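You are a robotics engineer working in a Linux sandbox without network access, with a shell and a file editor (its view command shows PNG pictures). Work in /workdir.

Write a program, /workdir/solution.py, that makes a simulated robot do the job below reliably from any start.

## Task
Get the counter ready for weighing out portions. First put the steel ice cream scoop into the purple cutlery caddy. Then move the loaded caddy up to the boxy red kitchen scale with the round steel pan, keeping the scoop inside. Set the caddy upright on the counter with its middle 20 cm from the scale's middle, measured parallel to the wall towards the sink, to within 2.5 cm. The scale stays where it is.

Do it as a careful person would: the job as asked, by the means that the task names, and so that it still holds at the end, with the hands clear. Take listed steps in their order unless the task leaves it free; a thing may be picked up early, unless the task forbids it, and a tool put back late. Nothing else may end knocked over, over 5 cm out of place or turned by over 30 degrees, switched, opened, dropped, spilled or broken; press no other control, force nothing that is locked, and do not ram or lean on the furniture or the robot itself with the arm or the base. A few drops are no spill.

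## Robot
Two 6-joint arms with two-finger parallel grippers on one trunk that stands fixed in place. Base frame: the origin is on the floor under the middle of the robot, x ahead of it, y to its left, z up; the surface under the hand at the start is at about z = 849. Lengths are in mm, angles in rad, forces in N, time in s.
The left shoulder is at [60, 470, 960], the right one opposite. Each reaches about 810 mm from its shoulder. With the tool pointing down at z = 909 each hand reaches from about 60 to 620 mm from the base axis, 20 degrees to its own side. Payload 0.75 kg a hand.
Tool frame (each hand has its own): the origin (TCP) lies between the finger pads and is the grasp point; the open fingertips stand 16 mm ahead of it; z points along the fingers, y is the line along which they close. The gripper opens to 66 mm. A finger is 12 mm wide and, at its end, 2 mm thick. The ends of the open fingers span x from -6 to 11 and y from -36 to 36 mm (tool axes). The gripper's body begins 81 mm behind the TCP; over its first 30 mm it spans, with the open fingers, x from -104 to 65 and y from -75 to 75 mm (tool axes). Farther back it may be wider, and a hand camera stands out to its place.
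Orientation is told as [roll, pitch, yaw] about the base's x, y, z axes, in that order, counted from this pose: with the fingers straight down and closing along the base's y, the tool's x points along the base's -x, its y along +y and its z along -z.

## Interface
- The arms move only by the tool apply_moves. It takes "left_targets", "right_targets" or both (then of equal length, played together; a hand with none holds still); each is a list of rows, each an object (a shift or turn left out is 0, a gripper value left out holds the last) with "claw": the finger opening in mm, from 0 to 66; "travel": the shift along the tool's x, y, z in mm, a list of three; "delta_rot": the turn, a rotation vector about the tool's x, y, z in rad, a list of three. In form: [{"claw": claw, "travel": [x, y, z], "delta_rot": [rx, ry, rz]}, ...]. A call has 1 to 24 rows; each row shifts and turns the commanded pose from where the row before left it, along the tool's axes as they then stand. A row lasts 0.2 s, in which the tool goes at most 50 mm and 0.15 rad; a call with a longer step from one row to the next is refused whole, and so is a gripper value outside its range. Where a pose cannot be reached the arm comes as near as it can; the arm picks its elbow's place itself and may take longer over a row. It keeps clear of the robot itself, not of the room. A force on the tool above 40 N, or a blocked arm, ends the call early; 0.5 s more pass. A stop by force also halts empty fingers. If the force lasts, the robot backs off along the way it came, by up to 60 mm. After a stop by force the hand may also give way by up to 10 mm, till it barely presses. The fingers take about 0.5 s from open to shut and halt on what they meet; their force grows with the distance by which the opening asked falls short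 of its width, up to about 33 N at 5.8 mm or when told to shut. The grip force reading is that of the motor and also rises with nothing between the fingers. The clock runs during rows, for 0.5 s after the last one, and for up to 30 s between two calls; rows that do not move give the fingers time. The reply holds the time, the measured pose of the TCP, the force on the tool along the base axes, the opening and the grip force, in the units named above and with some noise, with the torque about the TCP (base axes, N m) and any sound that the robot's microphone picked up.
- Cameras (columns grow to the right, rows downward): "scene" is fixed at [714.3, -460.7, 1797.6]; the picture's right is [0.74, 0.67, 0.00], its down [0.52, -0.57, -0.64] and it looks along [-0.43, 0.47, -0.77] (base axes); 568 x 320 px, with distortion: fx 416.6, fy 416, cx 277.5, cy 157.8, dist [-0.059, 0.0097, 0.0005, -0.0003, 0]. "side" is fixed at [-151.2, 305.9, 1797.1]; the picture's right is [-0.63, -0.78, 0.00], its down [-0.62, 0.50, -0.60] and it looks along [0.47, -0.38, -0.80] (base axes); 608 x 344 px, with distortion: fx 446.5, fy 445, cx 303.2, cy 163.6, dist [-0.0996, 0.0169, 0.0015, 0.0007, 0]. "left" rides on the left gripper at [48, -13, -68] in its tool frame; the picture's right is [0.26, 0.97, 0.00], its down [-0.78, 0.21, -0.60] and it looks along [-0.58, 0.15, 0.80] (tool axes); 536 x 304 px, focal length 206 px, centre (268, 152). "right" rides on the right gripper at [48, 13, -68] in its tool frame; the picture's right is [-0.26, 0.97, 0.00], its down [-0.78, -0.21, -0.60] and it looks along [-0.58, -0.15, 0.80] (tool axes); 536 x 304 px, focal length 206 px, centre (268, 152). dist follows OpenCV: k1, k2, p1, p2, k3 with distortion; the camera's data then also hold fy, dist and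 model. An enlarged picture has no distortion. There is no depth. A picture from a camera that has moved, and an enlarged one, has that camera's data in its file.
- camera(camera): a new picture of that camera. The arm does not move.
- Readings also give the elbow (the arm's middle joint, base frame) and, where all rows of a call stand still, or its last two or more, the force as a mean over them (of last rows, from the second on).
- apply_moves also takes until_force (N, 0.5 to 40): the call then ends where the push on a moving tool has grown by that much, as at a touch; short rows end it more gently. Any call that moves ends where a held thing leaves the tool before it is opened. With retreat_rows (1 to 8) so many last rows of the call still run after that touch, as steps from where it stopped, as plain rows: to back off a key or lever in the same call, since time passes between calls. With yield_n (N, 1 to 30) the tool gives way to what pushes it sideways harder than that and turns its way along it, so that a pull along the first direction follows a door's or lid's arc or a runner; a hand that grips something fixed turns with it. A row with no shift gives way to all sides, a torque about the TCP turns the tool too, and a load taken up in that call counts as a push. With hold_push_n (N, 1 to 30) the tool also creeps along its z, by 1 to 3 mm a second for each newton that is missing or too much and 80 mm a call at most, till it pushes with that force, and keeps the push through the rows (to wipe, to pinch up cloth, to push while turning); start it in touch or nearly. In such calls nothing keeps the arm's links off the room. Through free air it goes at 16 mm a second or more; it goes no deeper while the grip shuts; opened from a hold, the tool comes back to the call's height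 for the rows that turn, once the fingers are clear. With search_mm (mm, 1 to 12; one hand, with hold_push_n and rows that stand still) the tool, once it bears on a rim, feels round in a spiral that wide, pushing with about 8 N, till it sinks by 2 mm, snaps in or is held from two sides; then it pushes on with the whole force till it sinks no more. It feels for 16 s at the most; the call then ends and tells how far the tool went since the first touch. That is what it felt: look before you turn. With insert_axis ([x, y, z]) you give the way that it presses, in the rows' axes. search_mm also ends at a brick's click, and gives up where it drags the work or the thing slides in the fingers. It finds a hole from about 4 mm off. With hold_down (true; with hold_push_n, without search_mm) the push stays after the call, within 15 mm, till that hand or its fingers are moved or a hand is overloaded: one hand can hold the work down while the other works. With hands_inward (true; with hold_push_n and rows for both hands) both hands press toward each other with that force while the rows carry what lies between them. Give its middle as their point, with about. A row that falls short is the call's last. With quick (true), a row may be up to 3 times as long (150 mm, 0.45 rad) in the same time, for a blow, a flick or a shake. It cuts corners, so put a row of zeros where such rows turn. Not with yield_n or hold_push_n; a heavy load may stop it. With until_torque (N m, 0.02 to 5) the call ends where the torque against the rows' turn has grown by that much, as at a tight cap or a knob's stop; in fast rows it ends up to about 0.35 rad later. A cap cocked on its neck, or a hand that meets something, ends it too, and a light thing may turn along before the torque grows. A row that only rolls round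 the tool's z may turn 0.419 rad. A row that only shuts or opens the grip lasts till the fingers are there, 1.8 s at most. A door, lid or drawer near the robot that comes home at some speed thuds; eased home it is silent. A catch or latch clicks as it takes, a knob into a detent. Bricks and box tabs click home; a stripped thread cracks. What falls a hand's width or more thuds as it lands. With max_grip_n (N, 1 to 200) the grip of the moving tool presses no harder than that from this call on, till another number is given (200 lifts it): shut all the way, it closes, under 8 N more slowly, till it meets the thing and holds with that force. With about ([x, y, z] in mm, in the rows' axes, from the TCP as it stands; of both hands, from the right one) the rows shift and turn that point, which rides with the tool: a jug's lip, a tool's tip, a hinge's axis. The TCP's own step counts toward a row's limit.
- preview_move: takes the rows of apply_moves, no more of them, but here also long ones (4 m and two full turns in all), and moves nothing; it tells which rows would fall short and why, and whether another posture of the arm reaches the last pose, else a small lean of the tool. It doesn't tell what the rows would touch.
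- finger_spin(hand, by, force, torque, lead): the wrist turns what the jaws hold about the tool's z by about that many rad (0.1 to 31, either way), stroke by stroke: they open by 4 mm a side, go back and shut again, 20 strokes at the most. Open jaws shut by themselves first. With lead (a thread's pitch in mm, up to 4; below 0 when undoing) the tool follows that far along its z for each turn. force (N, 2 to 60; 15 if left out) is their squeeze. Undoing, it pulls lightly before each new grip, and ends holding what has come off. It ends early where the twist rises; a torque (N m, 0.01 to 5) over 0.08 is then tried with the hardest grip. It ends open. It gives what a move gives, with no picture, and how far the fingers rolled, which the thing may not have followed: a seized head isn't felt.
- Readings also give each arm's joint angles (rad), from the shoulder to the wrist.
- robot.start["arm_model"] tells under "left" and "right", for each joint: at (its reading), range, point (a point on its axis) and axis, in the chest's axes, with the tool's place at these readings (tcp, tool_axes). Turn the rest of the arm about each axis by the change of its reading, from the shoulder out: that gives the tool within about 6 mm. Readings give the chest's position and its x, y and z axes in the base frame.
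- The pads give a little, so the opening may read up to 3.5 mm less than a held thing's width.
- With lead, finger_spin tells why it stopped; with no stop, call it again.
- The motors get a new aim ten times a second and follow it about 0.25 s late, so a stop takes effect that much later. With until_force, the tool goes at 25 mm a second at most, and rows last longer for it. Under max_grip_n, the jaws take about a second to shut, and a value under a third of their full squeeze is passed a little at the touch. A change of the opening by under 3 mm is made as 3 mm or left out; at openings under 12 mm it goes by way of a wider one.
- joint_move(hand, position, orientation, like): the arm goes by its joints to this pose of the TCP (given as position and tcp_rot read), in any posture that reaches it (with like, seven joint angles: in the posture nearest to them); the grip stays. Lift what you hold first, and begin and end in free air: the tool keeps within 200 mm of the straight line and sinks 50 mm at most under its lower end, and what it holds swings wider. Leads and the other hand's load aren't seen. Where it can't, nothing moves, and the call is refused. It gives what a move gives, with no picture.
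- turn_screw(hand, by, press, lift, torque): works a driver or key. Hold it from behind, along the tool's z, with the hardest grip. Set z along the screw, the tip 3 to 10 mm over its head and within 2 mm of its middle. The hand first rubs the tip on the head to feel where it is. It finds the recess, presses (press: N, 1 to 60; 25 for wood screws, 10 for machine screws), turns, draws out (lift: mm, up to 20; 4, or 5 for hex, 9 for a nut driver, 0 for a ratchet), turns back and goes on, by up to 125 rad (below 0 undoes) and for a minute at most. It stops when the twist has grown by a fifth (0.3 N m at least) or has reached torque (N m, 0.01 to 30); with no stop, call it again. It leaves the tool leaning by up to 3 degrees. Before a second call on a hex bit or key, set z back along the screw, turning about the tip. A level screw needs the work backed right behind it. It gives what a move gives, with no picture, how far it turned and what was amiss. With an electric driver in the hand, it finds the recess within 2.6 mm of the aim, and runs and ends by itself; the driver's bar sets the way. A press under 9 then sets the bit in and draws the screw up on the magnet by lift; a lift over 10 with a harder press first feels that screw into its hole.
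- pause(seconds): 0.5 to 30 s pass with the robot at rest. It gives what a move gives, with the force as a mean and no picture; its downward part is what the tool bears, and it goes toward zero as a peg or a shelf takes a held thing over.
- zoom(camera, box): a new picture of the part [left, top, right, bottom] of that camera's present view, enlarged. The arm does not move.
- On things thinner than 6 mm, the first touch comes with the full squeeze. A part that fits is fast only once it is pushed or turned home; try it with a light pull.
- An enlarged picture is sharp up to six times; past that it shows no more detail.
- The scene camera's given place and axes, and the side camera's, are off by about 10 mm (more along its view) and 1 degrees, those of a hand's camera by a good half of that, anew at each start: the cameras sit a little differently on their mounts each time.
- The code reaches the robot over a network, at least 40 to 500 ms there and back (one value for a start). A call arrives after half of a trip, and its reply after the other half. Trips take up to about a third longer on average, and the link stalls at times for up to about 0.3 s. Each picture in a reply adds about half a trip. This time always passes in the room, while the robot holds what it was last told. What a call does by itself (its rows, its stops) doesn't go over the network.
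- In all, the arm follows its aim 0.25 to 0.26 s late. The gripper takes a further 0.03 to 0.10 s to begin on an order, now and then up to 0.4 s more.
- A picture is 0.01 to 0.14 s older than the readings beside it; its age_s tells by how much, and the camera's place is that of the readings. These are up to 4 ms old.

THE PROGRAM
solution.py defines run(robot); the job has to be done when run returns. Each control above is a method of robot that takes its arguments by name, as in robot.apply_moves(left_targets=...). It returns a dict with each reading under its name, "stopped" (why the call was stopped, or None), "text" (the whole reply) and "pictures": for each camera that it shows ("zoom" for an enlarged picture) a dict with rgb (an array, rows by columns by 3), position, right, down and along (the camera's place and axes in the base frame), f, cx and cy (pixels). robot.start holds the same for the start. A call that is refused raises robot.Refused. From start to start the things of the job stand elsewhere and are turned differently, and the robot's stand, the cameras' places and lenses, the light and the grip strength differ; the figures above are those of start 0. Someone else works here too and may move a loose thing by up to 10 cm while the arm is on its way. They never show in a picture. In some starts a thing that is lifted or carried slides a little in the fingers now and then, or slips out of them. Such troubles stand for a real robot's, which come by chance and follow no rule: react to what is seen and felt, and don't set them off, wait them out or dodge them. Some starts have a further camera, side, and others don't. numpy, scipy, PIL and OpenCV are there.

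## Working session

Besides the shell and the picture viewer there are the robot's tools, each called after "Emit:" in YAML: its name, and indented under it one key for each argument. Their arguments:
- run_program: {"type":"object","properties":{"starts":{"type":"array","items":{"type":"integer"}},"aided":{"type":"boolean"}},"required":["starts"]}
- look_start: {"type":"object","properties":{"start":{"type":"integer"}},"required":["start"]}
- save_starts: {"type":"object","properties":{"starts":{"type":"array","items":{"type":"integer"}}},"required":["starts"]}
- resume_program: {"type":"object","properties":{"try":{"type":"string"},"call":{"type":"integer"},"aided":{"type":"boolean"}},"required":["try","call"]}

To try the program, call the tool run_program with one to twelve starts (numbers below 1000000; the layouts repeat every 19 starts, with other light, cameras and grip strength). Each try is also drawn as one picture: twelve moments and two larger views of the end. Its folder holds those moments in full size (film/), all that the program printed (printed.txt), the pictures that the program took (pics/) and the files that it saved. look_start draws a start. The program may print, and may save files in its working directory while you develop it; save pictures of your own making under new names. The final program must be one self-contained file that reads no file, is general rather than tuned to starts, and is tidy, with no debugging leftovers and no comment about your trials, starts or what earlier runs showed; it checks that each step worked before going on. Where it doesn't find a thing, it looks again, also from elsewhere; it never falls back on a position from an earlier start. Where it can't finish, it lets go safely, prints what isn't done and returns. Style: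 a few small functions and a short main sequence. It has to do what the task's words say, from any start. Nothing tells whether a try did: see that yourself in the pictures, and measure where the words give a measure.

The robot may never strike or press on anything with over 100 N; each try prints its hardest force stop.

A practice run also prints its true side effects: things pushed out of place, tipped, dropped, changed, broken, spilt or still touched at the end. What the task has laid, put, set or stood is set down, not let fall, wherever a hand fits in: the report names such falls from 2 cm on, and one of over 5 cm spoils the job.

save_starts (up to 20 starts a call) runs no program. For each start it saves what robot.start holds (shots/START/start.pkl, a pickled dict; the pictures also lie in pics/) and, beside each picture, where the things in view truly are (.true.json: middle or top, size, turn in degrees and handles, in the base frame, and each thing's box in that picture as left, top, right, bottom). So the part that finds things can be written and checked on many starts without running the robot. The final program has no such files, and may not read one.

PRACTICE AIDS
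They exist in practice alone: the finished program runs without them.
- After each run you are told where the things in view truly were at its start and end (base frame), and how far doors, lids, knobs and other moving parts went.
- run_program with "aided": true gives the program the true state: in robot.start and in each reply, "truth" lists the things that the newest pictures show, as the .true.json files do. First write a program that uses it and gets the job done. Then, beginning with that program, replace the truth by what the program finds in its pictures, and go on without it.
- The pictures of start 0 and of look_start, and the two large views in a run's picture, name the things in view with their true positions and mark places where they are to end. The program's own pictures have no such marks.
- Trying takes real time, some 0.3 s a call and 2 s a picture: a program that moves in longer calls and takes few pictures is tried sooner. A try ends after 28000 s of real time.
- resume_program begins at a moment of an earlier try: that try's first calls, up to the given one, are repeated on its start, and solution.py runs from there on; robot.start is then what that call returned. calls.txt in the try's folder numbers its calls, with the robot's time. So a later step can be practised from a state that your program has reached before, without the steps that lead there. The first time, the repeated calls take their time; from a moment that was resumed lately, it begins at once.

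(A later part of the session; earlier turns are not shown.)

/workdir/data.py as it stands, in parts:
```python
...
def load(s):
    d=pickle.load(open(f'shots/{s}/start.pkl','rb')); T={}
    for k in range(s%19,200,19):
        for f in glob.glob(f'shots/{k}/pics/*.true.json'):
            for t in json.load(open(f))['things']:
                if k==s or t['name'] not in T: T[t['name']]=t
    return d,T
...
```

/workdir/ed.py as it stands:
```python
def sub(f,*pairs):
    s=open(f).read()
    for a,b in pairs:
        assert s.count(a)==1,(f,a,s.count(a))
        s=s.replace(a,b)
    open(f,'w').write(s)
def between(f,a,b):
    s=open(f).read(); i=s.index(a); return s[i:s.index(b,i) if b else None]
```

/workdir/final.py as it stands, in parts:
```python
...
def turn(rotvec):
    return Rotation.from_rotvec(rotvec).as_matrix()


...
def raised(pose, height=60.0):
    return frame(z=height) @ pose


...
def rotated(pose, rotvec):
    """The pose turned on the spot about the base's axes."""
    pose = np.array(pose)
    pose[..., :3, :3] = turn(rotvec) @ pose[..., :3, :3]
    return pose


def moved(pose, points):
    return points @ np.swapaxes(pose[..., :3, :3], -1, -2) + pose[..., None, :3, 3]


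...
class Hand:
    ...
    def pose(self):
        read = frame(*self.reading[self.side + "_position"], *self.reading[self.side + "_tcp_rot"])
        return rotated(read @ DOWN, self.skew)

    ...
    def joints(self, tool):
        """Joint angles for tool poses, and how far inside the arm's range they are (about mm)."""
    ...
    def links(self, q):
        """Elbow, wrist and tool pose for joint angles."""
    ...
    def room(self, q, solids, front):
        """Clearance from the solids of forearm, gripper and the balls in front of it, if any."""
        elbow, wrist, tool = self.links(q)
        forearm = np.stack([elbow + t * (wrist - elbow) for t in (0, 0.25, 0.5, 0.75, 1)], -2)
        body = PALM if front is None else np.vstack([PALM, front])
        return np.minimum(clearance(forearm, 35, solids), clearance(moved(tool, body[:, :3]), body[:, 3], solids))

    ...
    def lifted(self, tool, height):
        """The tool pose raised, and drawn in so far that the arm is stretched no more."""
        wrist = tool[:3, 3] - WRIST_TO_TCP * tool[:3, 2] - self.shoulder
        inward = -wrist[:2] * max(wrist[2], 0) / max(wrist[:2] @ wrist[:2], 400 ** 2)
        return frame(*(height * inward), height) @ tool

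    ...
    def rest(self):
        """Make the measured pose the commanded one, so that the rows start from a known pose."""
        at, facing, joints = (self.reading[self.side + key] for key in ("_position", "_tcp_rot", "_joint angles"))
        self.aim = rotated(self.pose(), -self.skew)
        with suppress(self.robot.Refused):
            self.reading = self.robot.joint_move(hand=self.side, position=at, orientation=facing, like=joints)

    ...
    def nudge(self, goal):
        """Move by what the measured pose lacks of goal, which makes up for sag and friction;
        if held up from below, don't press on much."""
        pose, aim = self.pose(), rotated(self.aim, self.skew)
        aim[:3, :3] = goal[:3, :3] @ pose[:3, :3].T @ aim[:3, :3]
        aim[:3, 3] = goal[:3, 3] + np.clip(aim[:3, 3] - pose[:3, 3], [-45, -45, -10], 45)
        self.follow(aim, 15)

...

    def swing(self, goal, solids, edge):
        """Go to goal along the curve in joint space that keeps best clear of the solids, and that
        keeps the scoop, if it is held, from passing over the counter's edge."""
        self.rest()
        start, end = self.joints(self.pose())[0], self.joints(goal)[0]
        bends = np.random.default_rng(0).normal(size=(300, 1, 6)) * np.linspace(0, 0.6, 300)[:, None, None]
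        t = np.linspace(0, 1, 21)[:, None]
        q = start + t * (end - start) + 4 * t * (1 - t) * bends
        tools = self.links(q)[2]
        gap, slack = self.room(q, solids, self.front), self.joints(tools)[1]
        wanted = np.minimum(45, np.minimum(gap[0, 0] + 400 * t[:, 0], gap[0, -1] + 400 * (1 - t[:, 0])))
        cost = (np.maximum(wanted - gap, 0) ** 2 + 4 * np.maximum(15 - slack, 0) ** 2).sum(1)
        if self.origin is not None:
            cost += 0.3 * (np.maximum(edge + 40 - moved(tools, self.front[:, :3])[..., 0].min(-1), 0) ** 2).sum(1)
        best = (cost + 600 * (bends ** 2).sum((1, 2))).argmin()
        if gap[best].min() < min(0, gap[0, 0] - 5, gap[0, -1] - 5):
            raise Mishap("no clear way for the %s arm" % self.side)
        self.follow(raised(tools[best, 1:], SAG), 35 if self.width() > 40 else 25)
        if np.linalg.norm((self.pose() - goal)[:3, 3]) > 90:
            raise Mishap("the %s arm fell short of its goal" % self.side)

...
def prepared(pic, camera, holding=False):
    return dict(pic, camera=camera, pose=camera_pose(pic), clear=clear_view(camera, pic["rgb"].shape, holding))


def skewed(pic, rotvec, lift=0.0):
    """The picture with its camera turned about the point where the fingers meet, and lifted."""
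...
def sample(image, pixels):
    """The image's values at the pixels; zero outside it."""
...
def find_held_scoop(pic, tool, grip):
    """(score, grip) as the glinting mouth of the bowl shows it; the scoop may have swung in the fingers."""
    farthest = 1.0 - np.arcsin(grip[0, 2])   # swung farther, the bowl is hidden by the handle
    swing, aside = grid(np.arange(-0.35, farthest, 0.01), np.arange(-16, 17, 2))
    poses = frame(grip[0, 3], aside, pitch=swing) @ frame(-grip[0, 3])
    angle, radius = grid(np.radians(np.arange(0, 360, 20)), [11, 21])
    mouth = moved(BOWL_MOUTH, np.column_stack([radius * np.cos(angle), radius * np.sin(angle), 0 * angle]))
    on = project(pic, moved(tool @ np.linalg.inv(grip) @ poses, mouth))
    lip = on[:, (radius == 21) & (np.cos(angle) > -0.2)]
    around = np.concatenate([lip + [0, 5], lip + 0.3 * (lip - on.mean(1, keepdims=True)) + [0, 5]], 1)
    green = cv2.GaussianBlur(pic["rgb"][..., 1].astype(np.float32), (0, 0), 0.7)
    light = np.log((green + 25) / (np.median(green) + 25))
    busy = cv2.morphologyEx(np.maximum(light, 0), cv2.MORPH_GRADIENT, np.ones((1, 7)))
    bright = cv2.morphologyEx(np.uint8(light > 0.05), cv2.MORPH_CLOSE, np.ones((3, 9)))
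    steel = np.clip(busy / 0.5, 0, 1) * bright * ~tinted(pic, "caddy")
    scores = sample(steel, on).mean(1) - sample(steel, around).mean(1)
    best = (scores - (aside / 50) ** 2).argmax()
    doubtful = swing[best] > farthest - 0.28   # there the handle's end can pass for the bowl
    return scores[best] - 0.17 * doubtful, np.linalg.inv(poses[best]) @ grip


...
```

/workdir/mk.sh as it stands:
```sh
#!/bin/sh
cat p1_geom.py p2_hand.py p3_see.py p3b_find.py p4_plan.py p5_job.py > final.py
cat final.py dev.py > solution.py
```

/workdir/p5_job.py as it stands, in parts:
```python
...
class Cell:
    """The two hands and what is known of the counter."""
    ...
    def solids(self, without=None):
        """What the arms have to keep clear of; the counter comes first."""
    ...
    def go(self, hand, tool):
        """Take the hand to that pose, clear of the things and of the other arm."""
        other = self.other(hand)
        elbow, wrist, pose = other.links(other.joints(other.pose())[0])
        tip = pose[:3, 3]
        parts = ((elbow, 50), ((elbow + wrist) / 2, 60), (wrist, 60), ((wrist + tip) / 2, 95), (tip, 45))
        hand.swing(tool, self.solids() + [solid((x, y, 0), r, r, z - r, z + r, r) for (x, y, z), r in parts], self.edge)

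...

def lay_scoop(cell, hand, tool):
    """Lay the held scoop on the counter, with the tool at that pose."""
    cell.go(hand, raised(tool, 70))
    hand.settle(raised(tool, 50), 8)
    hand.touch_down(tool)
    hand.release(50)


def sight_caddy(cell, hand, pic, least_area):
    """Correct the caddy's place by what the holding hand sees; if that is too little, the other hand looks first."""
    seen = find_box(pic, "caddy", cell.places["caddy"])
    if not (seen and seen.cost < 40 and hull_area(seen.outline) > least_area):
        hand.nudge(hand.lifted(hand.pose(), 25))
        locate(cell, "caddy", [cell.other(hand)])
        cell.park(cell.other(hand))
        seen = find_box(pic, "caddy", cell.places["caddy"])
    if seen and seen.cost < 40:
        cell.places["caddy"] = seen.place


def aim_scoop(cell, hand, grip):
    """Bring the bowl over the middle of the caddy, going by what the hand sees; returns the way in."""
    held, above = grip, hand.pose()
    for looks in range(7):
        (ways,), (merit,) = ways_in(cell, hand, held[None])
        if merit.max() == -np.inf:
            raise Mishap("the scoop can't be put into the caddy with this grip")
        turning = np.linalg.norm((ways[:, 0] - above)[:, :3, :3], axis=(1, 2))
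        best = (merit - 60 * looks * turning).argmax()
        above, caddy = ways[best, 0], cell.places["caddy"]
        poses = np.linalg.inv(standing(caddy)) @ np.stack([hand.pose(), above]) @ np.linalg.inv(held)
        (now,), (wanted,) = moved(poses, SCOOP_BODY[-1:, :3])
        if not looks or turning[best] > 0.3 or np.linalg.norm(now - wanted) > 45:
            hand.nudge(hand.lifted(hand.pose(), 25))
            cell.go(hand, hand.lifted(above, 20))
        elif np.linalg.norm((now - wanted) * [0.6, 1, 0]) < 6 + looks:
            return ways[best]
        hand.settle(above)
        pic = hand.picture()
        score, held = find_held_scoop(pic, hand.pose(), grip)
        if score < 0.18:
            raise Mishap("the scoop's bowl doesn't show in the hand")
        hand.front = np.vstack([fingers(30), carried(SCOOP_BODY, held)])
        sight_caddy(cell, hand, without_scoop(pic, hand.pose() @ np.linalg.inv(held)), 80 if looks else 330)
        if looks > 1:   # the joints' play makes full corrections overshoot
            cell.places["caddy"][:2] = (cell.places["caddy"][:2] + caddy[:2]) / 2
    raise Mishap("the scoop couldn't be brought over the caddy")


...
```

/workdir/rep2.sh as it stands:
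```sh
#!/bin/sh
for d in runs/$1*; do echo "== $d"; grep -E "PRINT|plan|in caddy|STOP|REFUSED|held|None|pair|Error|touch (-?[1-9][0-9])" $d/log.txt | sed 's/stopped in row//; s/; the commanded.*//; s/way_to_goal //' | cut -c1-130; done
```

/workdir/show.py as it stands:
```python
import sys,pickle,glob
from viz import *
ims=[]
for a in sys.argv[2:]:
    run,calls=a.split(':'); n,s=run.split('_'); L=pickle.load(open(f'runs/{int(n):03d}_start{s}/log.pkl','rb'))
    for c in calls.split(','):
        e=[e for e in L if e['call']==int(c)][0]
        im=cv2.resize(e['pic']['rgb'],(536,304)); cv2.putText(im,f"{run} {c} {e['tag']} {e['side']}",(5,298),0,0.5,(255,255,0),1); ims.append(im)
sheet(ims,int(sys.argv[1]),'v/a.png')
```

```bash
cd /workdir && cp final.py old/final_a.py && cat > e1.py <<'EOF'
from ed import *
s=open('p2_hand.py').read()
a=s.index('    def swing(self'); b=s.index('        if gap[best].min()')
s=s[:a]+'''    def rise_clear(self, solids):
        """If the hand is just above one of the solids, raise it."""
        for _ in range(2):
            tools = np.stack([self.pose(), self.lifted(self.pose(), 35)])
            gap, higher = self.room(self.joints(tools)[0], solids, self.front)
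            if gap < min(35, higher - 10):
                self.nudge(tools[1])

    def swing(self, goal, solids, edge):
        """Go to goal along the curve in joint space that keeps best clear of the solids, and that
        keeps the scoop, if it is held, from passing over the counter's edge."""
        self.rest()
        start, end = self.joints(self.pose())[0], self.joints(goal)[0]
        bends = np.random.default_rng(0).normal(size=(300, 1, 6)) * np.linspace(0, 0.6, 300)[:, None, None]
        t = (1 - np.cos(np.linspace(0, np.pi, 31)))[:, None] / 2
        q = start + t * (end - start) + 4 * t * (1 - t) * bends
        tools = self.links(q)[2]
        gap, slack = self.room(q, solids, self.front), self.joints(tools)[1]
        steps = np.linalg.norm(np.gradient(tools[..., :3, 3], axis=1), axis=-1) + 1
        way = 0.6 * (steps.cumsum(1) - steps[:, :1])
        wanted = np.minimum(45, np.minimum(gap[0, 0] + way, gap[0, -1] + way[:, -1:] - way))
        cost = np.maximum(wanted - gap, 0) ** 2 + 4 * np.maximum(15 - slack, 0) ** 2
        if self.origin is not None:
            cost += 0.3 * np.maximum(edge + 40 - moved(tools, self.front[:, :3])[..., 0].min(-1), 0) ** 2
        best = ((cost * steps).sum(1) / 20 + 600 * (bends ** 2).sum((1, 2))).argmin()
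'''+s[b:]
open('p2_hand.py','w').write(s)
sub('p5_job.py',("""        other = self.other(hand)
        elbow, wrist, pose""","""        hand.rise_clear(self.solids()[1:])
        other = self.other(hand)
        elbow, wrist, pose"""),
("""            hand.nudge(hand.lifted(hand.pose(), 25))
            cell.go(hand, hand.lifted(above, 20))""","""            cell.go(hand, hand.lifted(above, 20))"""),
("""            hand.nudge(hand.lifted(hand.pose(), 25))
            lay_scoop(""","""            lay_scoop("""))
EOF
python e1.py && ./mk.sh && cat > t47.py <<'EOF'
import pickle,numpy as np,glob,sys,time
sys.path.insert(0,'old')
import final as N, final_a as O
from final import *
class R:
    start=pickle.load(open('shots/0/start.pkl','rb'))
def fk(j,side):
    m=R.start['arm_model'][side]; T=np.eye(4)
    for k in range(7):
        ax=np.array(m['axis'][k]); p=np.array(m['point'][k]); Rk=turn(ax*(j[k]-m['at'][k])); A=np.eye(4); A[:3,:3]=Rk; A[:3,3]=p-Rk@p; T=T@A
    P=np.eye(4); P[:3,3]=T[:3,:3]@m['tcp']+T[:3,3]+R.start['chest position']; P[:3,:3]=T[:3,:3]@np.array(m['tool_axes']).T; return P
class Got(Exception): pass
def plan(M,e,side,P,G,filled):
    c=M.Cell(R); c.places=dict(e['places']); c.edge=e['edge']; c.filled=filled; h=c.hands[side=='right']
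    cur=[P]; h.pose=lambda:cur[0]; h.rest=lambda:None; h.nudge=lambda g:cur.__setitem__(0,g)
    def fol(path,step): raise Got(path)
    h.follow=fol
    if M is N: h.rise_clear(c.solids()[1:])
    try: h.swing(G,c.solids(),c.edge)
    except Got as g: path=np.concatenate([cur[0][None],raised(g.args[0],-10)])
    except M.Mishap: return None
    q=h.joints(path)[0]; tt=np.linspace(0,len(q)-1,200); qq=np.column_stack([np.interp(tt,np.arange(len(q)),a) for a in q.T])
    gap=h.room(qq,c.solids()[2:],h.front); pts=h.links(qq)[2][:,:3,3]; far=np.linalg.norm(pts-P[:3,3],axis=1)>25
    return gap[far].min() if far.any() else 99,np.linalg.norm(np.diff(pts,axis=0),axis=1).sum(),cur[0][2,3]-P[2,3]
out=[]
for d in sorted(glob.glob('runs/02[56]*')):
    F=pickle.load(open(f'{d}/forces.pkl','rb')); L=pickle.load(open(f'{d}/log.pkl','rb')); txt=open(f'{d}/log.txt').read().split('\n')
    C=[l.split() for l in open(f'{d}/calls.txt') if l[0].isdigit()]; J=dict(zip([int(c[0]) for c in C if c[-1]=='apply_moves'],F)); kind={int(c[0]):c[-1] for c in C}
    for l in txt:
        w=l.split()
        if len(w)>4 and (w[1],w[3],w[4]) in(('move_caddy','claw','36'),('insert_scoop','claw','45')):
            side={'l':'left','r':'right'}[w[2]]; k=int(w[0])
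            while k in kind and kind[k]!='joint_move': k+=1
            if k not in kind or k-1 not in J: continue
            k2=k+1
            while kind.get(k2+1)=='apply_moves': k2+=1
            e=[e for e in L if e['call']>k]
            if not e or k2 not in J: continue
            P,G=fk(J[k-1][0],side),fk(J[k2][0],side)
            r=[plan(M,e[0],side,P,G,True) for M in(O,N)]
            out.append(r); print(d[5:],w[1][:4],[None if x is None else np.round(x).astype(int).tolist() for x in r],end=' | ' if len(out)%2 else '\n')
EOF
python t47.py
```

```text
025_start62 inse [[40, 212, 0], [49, 138, 35]] | 025_start62 move [[29, 334, 0], [41, 139, 35]]
025_start65 inse [[40, 222, 0], [45, 150, 35]] | 025_start65 move [[14, 271, 0], [56, 71, 70]]
025_start66 inse [[53, 447, 0], [53, 445, 0]] | 025_start66 inse [[70, 409, 0], [69, 409, 0]]
025_start66 move [[34, 273, 0], [47, 84, 35]] | 025_start67 inse [[67, 434, 0], [67, 434, 0]]
025_start67 move [[26, 302, 0], [39, 72, 35]] | 025_start68 inse [[58, 501, 0], [55, 478, 35]]
025_start68 move [[6, 381, 0], [46, 136, 70]] | 025_start70 inse [[71, 149, 0], [71, 149, 0]]
025_start70 move [[3, 300, 0], [48, 119, 70]] | 025_start71 inse [[39, 619, 0], [46, 590, 35]]
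025_start71 move [[0, 400, 0], [48, 102, 70]] | 025_start72 inse [[50, 157, 0], [50, 157, 0]]
025_start72 move [[12, 260, 0], [60, 61, 70]] | 025_start73 inse [[57, 444, 0], [58, 444, 0]]
025_start73 move [[19, 333, 0], [60, 143, 70]] | 025_start74 inse [[37, 775, 0], [57, 741, 35]]
025_start74 move [[19, 247, 0], [63, 42, 70]] | 025_start75 inse [[39, 567, 0], [61, 533, 35]]
025_start75 move [[3, 373, 0], [47, 81, 70]] | 026_start66 inse [[63, 475, 0], [63, 475, 0]]
026_start66 move [[16, 263, 0], [64, 43, 70]] | 026_start76 inse [[49, 411, 0], [71, 376, 35]]
026_start76 move [[9, 330, 0], [54, 168, 70]] | 026_start77 inse [[41, 606, 0], [56, 572, 35]]
026_start77 move [[9, 250, 0], [55, 79, 70]] | 026_start78 inse [[35, 605, 0], [54, 568, 35]]
026_start78 move [[27, 317, 0], [36, 182, 35]] | 026_start79 inse [[37, 439, 0], [36, 242, 0]]
026_start79 move [[15, 267, 0], [56, 65, 70]] | 026_start80 inse [[7, 329, 0], [49, 141, 70]]
026_start80 move [[2, 281, 0], [46, 86, 70]] | 026_start81 inse [[38, 210, 0], [49, 135, 35]]
026_start81 move [[21, 749, 0], [51, 185, 35]] | 026_start82 inse [[52, 196, 0], [52, 196, 0]]
026_start82 move [[16, 590, 0], [66, 461, 70]] | 026_start82 move [[1, 290, 0], [45, 119, 70]]
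026_start83 inse [[39, 559, 0], [65, 523, 35]] | 026_start83 move [[-17, 670, 0], [39, 177, 70]]
026_start84 inse [[35, 197, 0], [46, 133, 35]] | 026_start84 move [[13, 268, 0], [55, 75, 70]]
026_start85 inse [[69, 466, 0], [69, 466, 0]] | 026_start85 move [[8, 264, 0], [56, 47, 70]]
026_start86 inse [[59, 213, 0], [59, 213, 0]] | 026_start86 move [[9, 278, 0], [52, 108, 70]]
```

Emit:
run_program:
  starts: [83,87,88,89,90,91,92,93,94,95]
  aided: true

```text
start 83: the program ran to its end; ended at 304 s after 192 calls; force stops 0; side effects: none; picture: runs/027_start83/film.png
truly, at the start (base frame, mm): ice cream scoop middle [481.0, 211.0, 862.0], turned 112.0 degrees; purple cutlery caddy middle [428.0, -43.0, 915.0], turned 0.0 degrees; tiled counter top [590.0, -550.0, 850.0], turned 0.0 degrees; scale pan middle [621.0, -339.0, 1047.0], slid to -0.0 (shut -2.0, open 16.0)
truly, at the end (base frame, mm): ice cream scoop middle [622.0, -117.0, 928.0], turned -20.0 degrees; purple cutlery caddy middle [619.0, -132.0, 915.0], turned -22.0 degrees; tiled counter top [590.0, -550.0, 850.0], turned 0.0 degrees; drainer cover middle [589.0, 528.0, 1071.0], turned to -0.0 degrees (shut 0.0, open 112.0); scale pan middle [621.0, -339.0, 1047.0], slid to -0.0 (shut -2.0, open 16.0); blue dish cloth middle [639.0, 518.0, 1112.0], its own corners [[509.0, 378.0, 1038.0], [795.0, 378.0, 1127.0], [795.0, 655.0, 1125.0], [510.0, 654.0, 1042.0]], 86% lying open
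truly, parts that move: scale pan slides from -2 (shut) to 16 (open) mm: -0 at the start, -0 to -0 on the way, -0 at the end; drainer cover turns from 0 (shut) to 112 (open) degrees: -0 at the start, -0 to -0 on the way, -0 at the end

start 87: the program ran to its end; ended at 183 s after 131 calls; force stops 0; side effects: none; picture: runs/027_start87/film.png
truly, at the start (base frame, mm): ice cream scoop middle [497.0, 236.0, 862.0], turned -39.0 degrees; purple cutlery caddy middle [419.0, -120.0, 915.0], turned 0.0 degrees; tiled counter top [590.0, -550.0, 850.0], turned 0.0 degrees; drainer cover middle [589.0, 528.0, 1071.0], turned to -0.0 degrees (shut 0.0, open 112.0); blue dish cloth middle [639.0, 518.0, 1112.0], its own corners [[509.0, 378.0, 1038.0], [795.0, 378.0, 1127.0], [795.0, 655.0, 1125.0], [510.0, 654.0, 1042.0]], 86% lying open; scale pan middle [639.0, -350.0, 1047.0], slid to -0.0 (shut -2.0, open 16.0); dial scale middle [639.0, -354.0, 934.0], turned 0.0 degrees
truly, at the end (base frame, mm): ice cream scoop middle [640.0, -169.0, 928.0], turned 29.0 degrees; purple cutlery caddy middle [641.0, -154.0, 915.0], turned 20.0 degrees; tiled counter top [590.0, -550.0, 850.0], turned 0.0 degrees; drainer cover middle [589.0, 528.0, 1071.0], turned to -0.0 degrees (shut 0.0, open 112.0); scale pan middle [639.0, -350.0, 1047.0], slid to -0.0 (shut -2.0, open 16.0); blue dish cloth middle [639.0, 518.0, 1112.0], its own corners [[509.0, 378.0, 1038.0], [795.0, 378.0, 1127.0], [795.0, 655.0, 1125.0], [510.0, 654.0, 1042.0]], 86% lying open
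truly, parts that move: drainer cover turns from 0 (shut) to 112 (open) degrees: -0 at the start, -0 to -0 on the way, -0 at the end; scale pan slides from -2 (shut) to 16 (open) mm: -0 at the start, -0 to -0 on the way, -0 at the end

start 88: the program ran to its end; ended at 179 s after 121 calls; force stops 0; side effects: none; picture: runs/027_start88/film.png
truly, at the start (base frame, mm): ice cream scoop middle [552.0, 139.0, 862.0], turned -43.0 degrees; purple cutlery caddy middle [432.0, -76.0, 915.0], turned 0.0 degrees; tiled counter top [640.0, -550.0, 850.0], turned 0.0 degrees; drainer cover middle [639.0, 528.0, 1071.0], turned to -0.0 degrees (shut 0.0, open 112.0); blue dish cloth middle [689.0, 518.0, 1112.0], its own corners [[559.0, 378.0, 1038.0], [845.0, 378.0, 1127.0], [845.0, 655.0, 1125.0], [560.0, 654.0, 1042.0]], 86% lying open; scale pan middle [533.0, -511.0, 1047.0], slid to -0.0 (shut -2.0, open 16.0)
truly, at the end (base frame, mm): ice cream scoop middle [539.0, -308.0, 925.0], turned -41.0 degrees; purple cutlery caddy middle [537.0, -315.0, 915.0], turned -19.0 degrees; tiled counter top [640.0, -550.0, 850.0], turned 0.0 degrees; scale pan middle [533.0, -511.0, 1047.0], slid to -0.0 (shut -2.0, open 16.0); dial scale middle [533.0, -515.0, 934.0], turned 0.0 degrees; drainer cover middle [639.0, 528.0, 1071.0], turned to -0.0 degrees (shut 0.0, open 112.0)
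truly, parts that move: drainer cover turns from 0 (shut) to 112 (open) degrees: -0 at the start, -0 to -0 on the way, -0 at the end; scale pan slides from -2 (shut) to 16 (open) mm: -0 at the start, -0 to -0 on the way, -0 at the end; scale needle turns from 0 (shut) to 350 (open) degrees: 0 at the start, 0 to 0 on the way, 0 at the end

start 89: the program ran to its end; ended at 318 s after 181 calls; force stops 0; side effects: none; picture: runs/027_start89/film.png
truly, at the start (base frame, mm): ice cream scoop middle [519.0, 23.0, 862.0], turned 130.0 degrees; purple cutlery caddy middle [416.0, -155.0, 915.0], turned 0.0 degrees; drainer cover middle [589.0, 528.0, 1071.0], turned to -0.0 degrees (shut 0.0, open 112.0); blue dish cloth middle [639.0, 518.0, 1112.0], its own corners [[509.0, 378.0, 1038.0], [795.0, 378.0, 1127.0], [795.0, 655.0, 1125.0], [510.0, 654.0, 1042.0]], 86% lying open; scale pan middle [558.0, -399.0, 1047.0], slid to -0.0 (shut -2.0, open 16.0); dial scale middle [558.0, -403.0, 934.0], turned 0.0 degrees
truly, at the end (base frame, mm): ice cream scoop middle [559.0, -199.0, 923.0], turned -153.0 degrees; purple cutlery caddy middle [558.0, -200.0, 915.0], turned -2.0 degrees; tiled counter top [590.0, -550.0, 850.0], turned 0.0 degrees; scale pan middle [558.0, -399.0, 1047.0], slid to -0.0 (shut -2.0, open 16.0); drainer cover middle [589.0, 528.0, 1071.0], turned to -0.0 degrees (shut 0.0, open 112.0); dial scale middle [558.0, -403.0, 934.0], turned 0.0 degrees; blue dish cloth middle [639.0, 518.0, 1112.0], its own corners [[509.0, 378.0, 1038.0], [795.0, 378.0, 1127.0], [795.0, 655.0, 1125.0], [510.0, 654.0, 1042.0]], 86% lying open
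truly, parts that move: drainer cover turns from 0 (shut) to 112 (open) degrees: -0 at the start, -0 to -0 on the way, -0 at the end; scale pan slides from -2 (shut) to 16 (open) mm: -0 at the start, -0 to -0 on the way, -0 at the end

start 90: the program ran to its end; ended at 334 s after 229 calls; force stops 0; side effects: none; picture: runs/027_start90/film.png
truly, at the start (base frame, mm): ice cream scoop middle [516.0, 155.0, 862.0], turned -30.0 degrees; purple cutlery caddy middle [487.0, -181.0, 915.0], turned 0.0 degrees; drainer cover middle [589.0, 528.0, 1071.0], turned to -0.0 degrees (shut 0.0, open 112.0); blue dish cloth middle [639.0, 518.0, 1112.0], its own corners [[509.0, 378.0, 1038.0], [795.0, 378.0, 1127.0], [795.0, 655.0, 1125.0], [510.0, 654.0, 1042.0]], 86% lying open; scale pan middle [592.0, -329.0, 1047.0], slid to -0.0 (shut -2.0, open 16.0)
truly, at the end (base frame, mm): ice cream scoop middle [593.0, -120.0, 924.0], turned -47.0 degrees; purple cutlery caddy middle [591.0, -123.0, 915.0], turned -22.0 degrees; tiled counter top [590.0, -550.0, 850.0], turned 0.0 degrees; scale pan middle [592.0, -329.0, 1047.0], slid to -0.0 (shut -2.0, open 16.0); drainer cover middle [589.0, 528.0, 1071.0], turned to -0.0 degrees (shut 0.0, open 112.0); blue dish cloth middle [639.0, 518.0, 1112.0], its own corners [[509.0, 378.0, 1038.0], [795.0, 378.0, 1127.0], [795.0, 655.0, 1125.0], [510.0, 654.0, 1042.0]], 86% lying open; dial scale middle [592.0, -333.0, 934.0], turned 0.0 degrees
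truly, parts that move: drainer cover turns from 0 (shut) to 112 (open) degrees: -0 at the start, -0 to -0 on the way, -0 at the end; scale pan slides from -2 (shut) to 16 (open) mm: -0 at the start, -0 to -0 on the way, -0 at the end; scale needle turns from 0 (shut) to 350 (open) degrees: 0 at the start, 0 to 0 on the way, 0 at the end

start 91: the program ran to its end; ended at 325 s after 192 calls; force stops 0; side effects: none; picture: runs/027_start91/film.png
truly, at the start (base frame, mm): ice cream scoop middle [596.0, 120.0, 862.0], turned 125.0 degrees; purple cutlery caddy middle [464.0, -151.0, 915.0], turned 0.0 degrees; tiled counter top [590.0, -550.0, 850.0], turned 0.0 degrees; drainer cover middle [589.0, 528.0, 1071.0], turned to -0.0 degrees (shut 0.0, open 112.0); scale pan middle [455.0, -543.0, 1047.0], slid to -0.0 (shut -2.0, open 16.0); blue dish cloth middle [639.0, 518.0, 1112.0], its own corners [[509.0, 378.0, 1038.0], [795.0, 378.0, 1127.0], [795.0, 655.0, 1125.0], [510.0, 654.0, 1042.0]], 86% lying open; dial scale middle [455.0, -547.0, 934.0], turned 0.0 degrees
truly, at the end (base frame, mm): ice cream scoop middle [458.0, -338.0, 924.0], turned -152.0 degrees; purple cutlery caddy middle [456.0, -341.0, 915.0], turned 0.0 degrees; tiled counter top [590.0, -550.0, 850.0], turned 0.0 degrees; scale pan middle [455.0, -543.0, 1047.0], slid to -0.0 (shut -2.0, open 16.0); dial scale middle [455.0, -547.0, 934.0], turned 0.0 degrees; drainer cover middle [589.0, 528.0, 1071.0], turned to -0.0 degrees (shut 0.0, open 112.0); blue dish cloth middle [639.0, 518.0, 1112.0], its own corners [[509.0, 378.0, 1038.0], [795.0, 378.0, 1127.0], [795.0, 655.0, 1125.0], [510.0, 654.0, 1042.0]], 86% lying open
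truly, parts that move: drainer cover turns from 0 (shut) to 112 (open) degrees: -0 at the start, -0 to -0 on the way, -0 at the end; scale pan slides from -2 (shut) to 16 (open) mm: -0 at the start, -0 to -0 on the way, -0 at the end; scale needle turns from 0 (shut) to 350 (open) degrees: 0 at the start, 0 to 0 on the way, 0 at the end

start 92: the program ran to its end; ended at 357 s after 209 calls; force stops 0; side effects: none; picture: runs/027_start92/film.png
truly, at the start (base frame, mm): ice cream scoop middle [474.0, 124.0, 862.0], turned -164.0 degrees; purple cutlery caddy middle [457.0, -33.0, 915.0], turned 0.0 degrees; drainer cover middle [639.0, 528.0, 1071.0], turned to -0.0 degrees (shut 0.0, open 112.0); blue dish cloth middle [689.0, 518.0, 1112.0], its own corners [[559.0, 378.0, 1038.0], [845.0, 378.0, 1127.0], [845.0, 655.0, 1125.0], [560.0, 654.0, 1042.0]], 86% lying open
truly, at the end (base frame, mm): ice cream scoop middle [695.0, -315.0, 926.0], turned 171.0 degrees; purple cutlery caddy middle [686.0, -331.0, 915.0], turned -21.0 degrees; tiled counter top [640.0, -550.0, 850.0], turned 0.0 degrees; drainer cover middle [639.0, 528.0, 1071.0], turned to -0.0 degrees (shut 0.0, open 112.0)
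truly, parts that move: drainer cover turns from 0 (shut) to 112 (open) degrees: -0 at the start, -0 to -0 on the way, -0 at the end; scale pan slides from -2 (shut) to 16 (open) mm: -0 at the start, -0 to -0 on the way, -0 at the end

start 93: the program ran to its end; ended at 186 s after 130 calls; force stops 0; side effects: none; picture: runs/027_start93/film.png
truly, at the start (base frame, mm): ice cream scoop middle [421.0, 21.0, 862.0], turned -86.0 degrees; purple cutlery caddy middle [501.0, -160.0, 915.0], turned 0.0 degrees; tiled counter top [590.0, -550.0, 850.0], turned 0.0 degrees; scale pan middle [424.0, -387.0, 1047.0], slid to -0.0 (shut -2.0, open 16.0); drainer cover middle [589.0, 528.0, 1071.0], turned to -0.0 degrees (shut 0.0, open 112.0); dial scale middle [424.0, -391.0, 934.0], turned 0.0 degrees; blue dish cloth middle [639.0, 518.0, 1112.0], its own corners [[509.0, 378.0, 1038.0], [795.0, 378.0, 1127.0], [795.0, 655.0, 1125.0], [510.0, 654.0, 1042.0]], 86% lying open
truly, at the end (base frame, mm): ice cream scoop middle [426.0, -182.0, 924.0], turned -29.0 degrees; purple cutlery caddy middle [426.0, -184.0, 915.0], turned 0.0 degrees; tiled counter top [590.0, -550.0, 850.0], turned 0.0 degrees; scale pan middle [424.0, -387.0, 1047.0], slid to -0.0 (shut -2.0, open 16.0); dial scale middle [424.0, -391.0, 934.0], turned 0.0 degrees; drainer cover middle [589.0, 528.0, 1071.0], turned to -0.0 degrees (shut 0.0, open 112.0); blue dish cloth middle [639.0, 518.0, 1112.0], its own corners [[509.0, 378.0, 1038.0], [795.0, 378.0, 1127.0], [795.0, 655.0, 1125.0], [510.0, 654.0, 1042.0]], 86% lying open
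truly, parts that move: scale pan slides from -2 (shut) to 16 (open) mm: -0 at the start, -0 to -0 on the way, -0 at the end; drainer cover turns from 0 (shut) to 112 (open) degrees: -0 at the start, -0 to -0 on the way, -0 at the end

start 94: the program ran to its end; ended at 248 s after 165 calls; force stops 0; side effects: none; picture: runs/027_start94/film.png
truly, at the start (base frame, mm): ice cream scoop middle [451.0, 206.0, 862.0], turned 113.0 degrees; purple cutlery caddy middle [453.0, -26.0, 915.0], turned 0.0 degrees; scale pan middle [537.0, -309.0, 1047.0], slid to -0.0 (shut -2.0, open 16.0); dial scale middle [537.0, -313.0, 934.0], turned 0.0 degrees
truly, at the end (base frame, mm): ice cream scoop middle [541.0, -92.0, 927.0], turned -19.0 degrees; purple cutlery caddy middle [542.0, -106.0, 915.0], turned 0.0 degrees; tiled counter top [590.0, -500.0, 850.0], turned 0.0 degrees; scale pan middle [537.0, -309.0, 1047.0], slid to -0.0 (shut -2.0, open 16.0); dial scale middle [537.0, -313.0, 934.0], turned 0.0 degrees; drainer cover middle [589.0, 578.0, 1071.0], turned to -0.0 degrees (shut 0.0, open 112.0); blue dish cloth middle [639.0, 568.0, 1112.0], its own corners [[509.0, 428.0, 1038.0], [795.0, 428.0, 1127.0], [795.0, 705.0, 1125.0], [510.0, 704.0, 1042.0]], 86% lying open
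truly, parts that move: scale pan slides from -2 (shut) to 16 (open) mm: -0 at the start, -0 to -0 on the way, -0 at the end; drainer cover turns from 0 (shut) to 112 (open) degrees: -0 at the start, -0 to -0 on the way, -0 at the end

start 95: the program ran to its end; ended at 390 s after 221 calls; force stops 0; side effects: none; picture: runs/027_start95/film.png
truly, at the start (base frame, mm): ice cream scoop middle [374.0, 267.0, 862.0], turned 11.0 degrees; purple cutlery caddy middle [336.0, 29.0, 915.0], turned 0.0 degrees; tiled counter top [540.0, -500.0, 850.0], turned 0.0 degrees; scale pan middle [420.0, -384.0, 1047.0], slid to -0.0 (shut -2.0, open 16.0); dial scale middle [420.0, -388.0, 934.0], turned 0.0 degrees
truly, at the end (base frame, mm): ice cream scoop middle [425.0, -194.0, 927.0], turned 142.0 degrees; purple cutlery caddy middle [419.0, -187.0, 915.0], turned -71.0 degrees; tiled counter top [540.0, -500.0, 850.0], turned 0.0 degrees; scale pan middle [420.0, -384.0, 1047.0], slid to -0.0 (shut -2.0, open 16.0); dial scale middle [420.0, -388.0, 934.0], turned 0.0 degrees; drainer cover middle [539.0, 578.0, 1071.0], turned to -0.0 degrees (shut 0.0, open 112.0); blue dish cloth middle [589.0, 568.0, 1112.0], its own corners [[459.0, 428.0, 1038.0], [745.0, 428.0, 1127.0], [745.0, 705.0, 1125.0], [460.0, 704.0, 1042.0]], 86% lying open
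truly, parts that move: scale pan slides from -2 (shut) to 16 (open) mm: -0 at the start, -0 to -0 on the way, -0 at the end; drainer cover turns from 0 (shut) to 112 (open) degrees: -0 at the start, -0 to -0 on the way, -0 at the end; scale needle turns from 0 (shut) to 350 (open) degrees: 0 at the start, 0 to 0 on the way, 0 at the end
```

```bash
cd /workdir; grep -H "PRINT Trying" runs/027*/log.txt | sed 's/runs.027_start//; s/.log.txt//; s/PRINT Trying again: //; s/stopped in row//; s/; the commanded.*//' | cut -c1-90; for s in 90 95; do ./rep2.sh 027_start$s | grep -v pair | cut -c1-110; done
```

```text
83:38  6 (left hand): the held thing left the tool
89:74 the fingers didn't close on the scoop's handle
90:39 the scoop can't be put into the caddy with this grip
90:124  6 (right hand): the held thing left the tool
91:75  4 (right hand): the held thing left the tool
92:37  6 (left hand): the held thing left the tool
92:56 the scoop no longer lies where it was seen
95:38 the fingers didn't close on the scoop's handle
== runs/027_start90
plan left [-62,0,6] [0.5,0,-0.87] x [-1,0,0] None
39 PRINT Trying again: the scoop can't be put into the caddy with this grip
66 in caddy False  
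plan left [-20,0,3] [0,0,-1] x [-1,0,0] [[472,0.5],[141.2,0.9]]
plan right [-62,0,6] [0.64,0,-0.77] x [-1,0,-1] None
124 STOP  6 (right hand): the held thing left the tool
124 PRINT Trying again:  6 (right hand): the held thing left the tool
plan right [-62,0,6] [0.64,0,-0.77] x [-1,0,-1] None
157 aim_scoop right held 0.31 swing 17 ('bowl-caddy',[-10,-13])
161 aim_scoop right held 0.38 swing -1 ('bowl-caddy',[-31,2])
163 aim_scoop right held 0.38 swing -2 ('bowl-caddy',[-7,-4])
182 in caddy True [-67,33,1012] ('herr',[-5,-5,30],'S[487,-176,924] y-27 t133 C[487,-180,915] y-1 t0')
plan right [-20,-44,967] [0.5,-0,-0.87] x [1,0,0]  [102,55,-20]
221 in caddy True [-56,38,992] ('herr',[7,3,11],'S[593,-120,924] y-47 t132 C[591,-123,915] y-22 t0')
229 PRINT Done: the scoop is in the caddy,and the caddy stands by the scale.
== runs/027_start95
plan left [-62,0,6] [0.34,0,-0.94] x [-1,0,0] None
38 PRINT Trying again: the fingers didn't close on the scoop's handle
plan left [-62,0,6] [0.5,0,-0.87] x [-1,0,0] None
74 aim_scoop left held 0.61 swing -1 ('bowl-caddy',[-6,-11])
74 aim_scoop left caddy None
84 look caddy right caddy None
89 aim_scoop left held 0.58 swing 0 ('bowl-caddy',[-5,-12])
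89 aim_scoop left caddy None
99 look caddy right caddy None
104 aim_scoop left held 0.55 swing 1 ('bowl-caddy',[-4,-16])
104 aim_scoop left caddy None
114 look caddy right caddy None
119 aim_scoop left held 0.54 swing 1 ('bowl-caddy',[-5,-17])
119 aim_scoop left caddy None
129 look caddy right caddy None
135 aim_scoop left held 0.55 swing 1 ('bowl-caddy',[0,-16])
144 insert_scoop touch -10
160 in caddy True [54,35,1000] ('herr',[-6,-3,7],'S[348,35,928] y-146 t57 C[336,30,915] y1 t0')
plan right [-10,-44,957] [0.34,-0,-0.94] x [1,0,0]  [84,-217,-70]
213 in caddy True [-54,-31,983] ('herr',[-2,-5,-7],'S[425,-194,927] y142 t59 C[419,-187,915] y-71 t0')
221 PRINT Done: the scoop is in the caddy,and the caddy stands by the scale.
```

```bash
cd /workdir && python show.py 2 27_95:74,135 27_90:157,161
```

```text
(no output)
```

View /workdir/v/a.png

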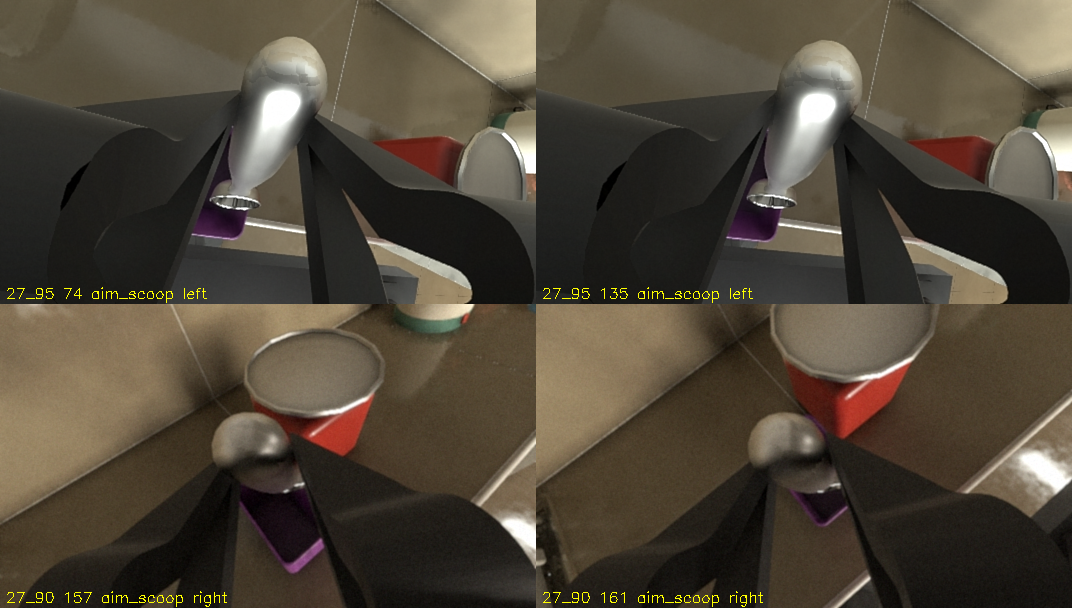

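```bash
cd /workdir && python t44.py >/dev/null && cat > t45.py <<'EOF'
import pickle,numpy as np
from final import *
D=pickle.load(open('held.pkl','rb')); D.sort(key=lambda e:e['ang']); R=[]
for e in D:
    pic=skewed(prepared(e['pic'],e['side'],True),e['skew']); tool=rotated(e['pose'],e['skew'])
    s,held=find_held_scoop(pic,tool,e['grip']); a=np.linalg.inv(held)[:3,0]; ang=np.degrees(np.arctan2(-a[0],a[2]))
    R.append((s,e['ang'],ang,e['run'],e['call']))
f=lambda r:f"{r[3]}:{r[4]} s{r[0]:.2f} a{r[1]:.0f}/{r[2]:.0f}"
print(len(R),'accepted, off>6:',' | '.join(f(r) for r in R if r[0]>=.18 and abs(r[1]-r[2])>6))
print('refused:',' | '.join(f(r) for r in R if r[0]<.18))
print('bias 40-52:',np.round(np.mean([r[2]-r[1] for r in R if 40<r[1]<52 and r[0]>=.18]),1))
EOF
python t45.py; cat > e1.py <<'EOF'
from ed import *
sub('p3b_find.py',("""    best = (scores - (aside / 50) ** 2).argmax()
    doubtful = swing[best] > farthest - 0.28   # there the handle's end can pass for the bowl
    return scores[best] - 0.17 * doubtful, np.linalg.inv(poses[best]) @ grip""",
"""    scores -= 1.2 * np.maximum(swing - farthest + 0.33, 0)   # swung that far, the handle's end can pass for the bowl
    best = (scores - (aside / 50) ** 2).argmax()
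    return scores[best], np.linalg.inv(poses[best]) @ grip"""))
sub('p5_job.py',("if score < 0.18:","if score < 0.2:"))
EOF
python e1.py && ./mk.sh && sed -i 's/\.18/.2/g' t45.py && python t45.py
```

```text
319 accepted, off>6: 25_66:114 s0.44 a2/55 | 25_66:129 s0.44 a2/57 | 27_90:157 s0.31 a50/33 | 24_60:82 s0.69 a62/54 | 24_60:85 s0.67 a62/55 | 13_11:50 s0.75 a65/57 | 13_11:43 s0.62 a69/62 | 24_62:355 s0.56 a70/64 | 24_62:226 s0.57 a71/64 | 24_62:294 s0.53 a71/64 | 24_62:101 s0.49 a72/64 | 13_11:55 s0.70 a72/64 | 13_11:62 s0.71 a73/64 | 24_62:162 s0.43 a73/65
refused: 25_66:99 s0.09 a15/39 | 25_68:50 s0.14 a26/57 | 26_66:46 s-0.02 a31/37 | 25_66:84 s0.12 a32/45 | 25_66:79 s0.11 a32/45 | 25_66:197 s0.04 a39/39 | 25_66:195 s0.05 a39/39 | 25_66:202 s0.05 a39/37 | 24_64:84 s-0.00 a39/41 | 18_44:103 s-0.04 a47/43
bias 40-52: 1.0
319 accepted, off>6: 25_66:114 s0.44 a2/55 | 25_66:129 s0.44 a2/57 | 25_66:99 s0.33 a15/51 | 24_60:82 s0.69 a62/54 | 24_60:85 s0.67 a62/55 | 13_11:50 s0.75 a65/57 | 13_11:43 s0.62 a69/62 | 24_62:355 s0.56 a70/64 | 24_62:226 s0.57 a71/64 | 24_62:294 s0.53 a71/64 | 24_62:101 s0.49 a72/64 | 13_11:55 s0.70 a72/64 | 13_11:62 s0.71 a73/64 | 24_62:162 s0.43 a73/65
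refused: 25_68:50 s0.14 a26/57 | 26_66:46 s0.08 a31/79 | 25_66:84 s0.11 a32/46 | 25_66:79 s0.15 a32/60 | 25_66:197 s0.13 a39/64 | 25_66:195 s0.00 a39/66 | 25_66:202 s0.18 a39/64 | 24_64:84 s0.00 a39/70 | 18_44:103 s0.08 a47/84
bias 40-52: 1.4
```

```bash
cd /workdir && cat > e1.py <<'EOF'
from ed import *
sub('p3b_find.py',("""    scores = sample(steel, on).mean(1) - sample(steel, around).mean(1)
""","""    scores = sample(steel, on).mean(1) - sample(steel, around).mean(1) - (aside / 50) ** 2
"""),("""    best = (scores - (aside / 50) ** 2).argmax()
    return scores[best], np.linalg.inv(poses[best]) @ grip""","""    return scores.max(), np.linalg.inv(poses[scores.argmax()]) @ grip"""))
sub('p5_job.py',("if score < 0.2:","if score < 0.24:"))
EOF
python e1.py && ./mk.sh && sed -i 's/=\.2 /=.24 /; s/<\.2)/<.24)/; s/=\.2\]/=.24]/' t45.py && echo "print(' | '.join(f(r) for r in sorted(R) if .24<=r[0]<.34))" >> t45.py && python t45.py | cut -c1-900; awk 'length>120' final.py
```

```text
319 accepted, off>6: 25_66:114 s0.37 a2/55 | 25_66:129 s0.36 a2/57 | 24_60:82 s0.69 a62/54 | 24_60:85 s0.67 a62/55 | 13_11:50 s0.75 a65/57 | 13_11:43 s0.60 a69/62 | 24_62:355 s0.54 a70/64 | 24_62:226 s0.54 a71/64 | 24_62:294 s0.51 a71/64 | 24_62:101 s0.48 a72/64 | 13_11:55 s0.70 a72/64 | 13_11:62 s0.71 a73/64 | 24_62:162 s0.43 a73/65
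refused: 25_66:99 s0.23 a15/51 | 25_68:50 s0.14 a26/57 | 26_66:46 s0.07 a31/79 | 25_66:84 s0.07 a32/46 | 25_66:79 s0.11 a32/60 | 25_66:197 s0.11 a39/64 | 25_66:195 s0.00 a39/66 | 25_66:202 s0.16 a39/64 | 24_64:84 s0.00 a39/70 | 24_59:144 s0.24 a42/43 | 24_59:141 s0.19 a43/43 | 18_44:103 s0.08 a47/84 | 14_14:91 s0.20 a65/62 | 14_14:135 s0.22 a66/62
bias 40-52: 1.4
14_14:178 s0.26 a62/57 | 14_14:49 s0.27 a60/57 | 24_58:116 s0.28 a40/43 | 27_90:157 s0.32 a50/52 | 14_14:42 s0.33 a60/59
```

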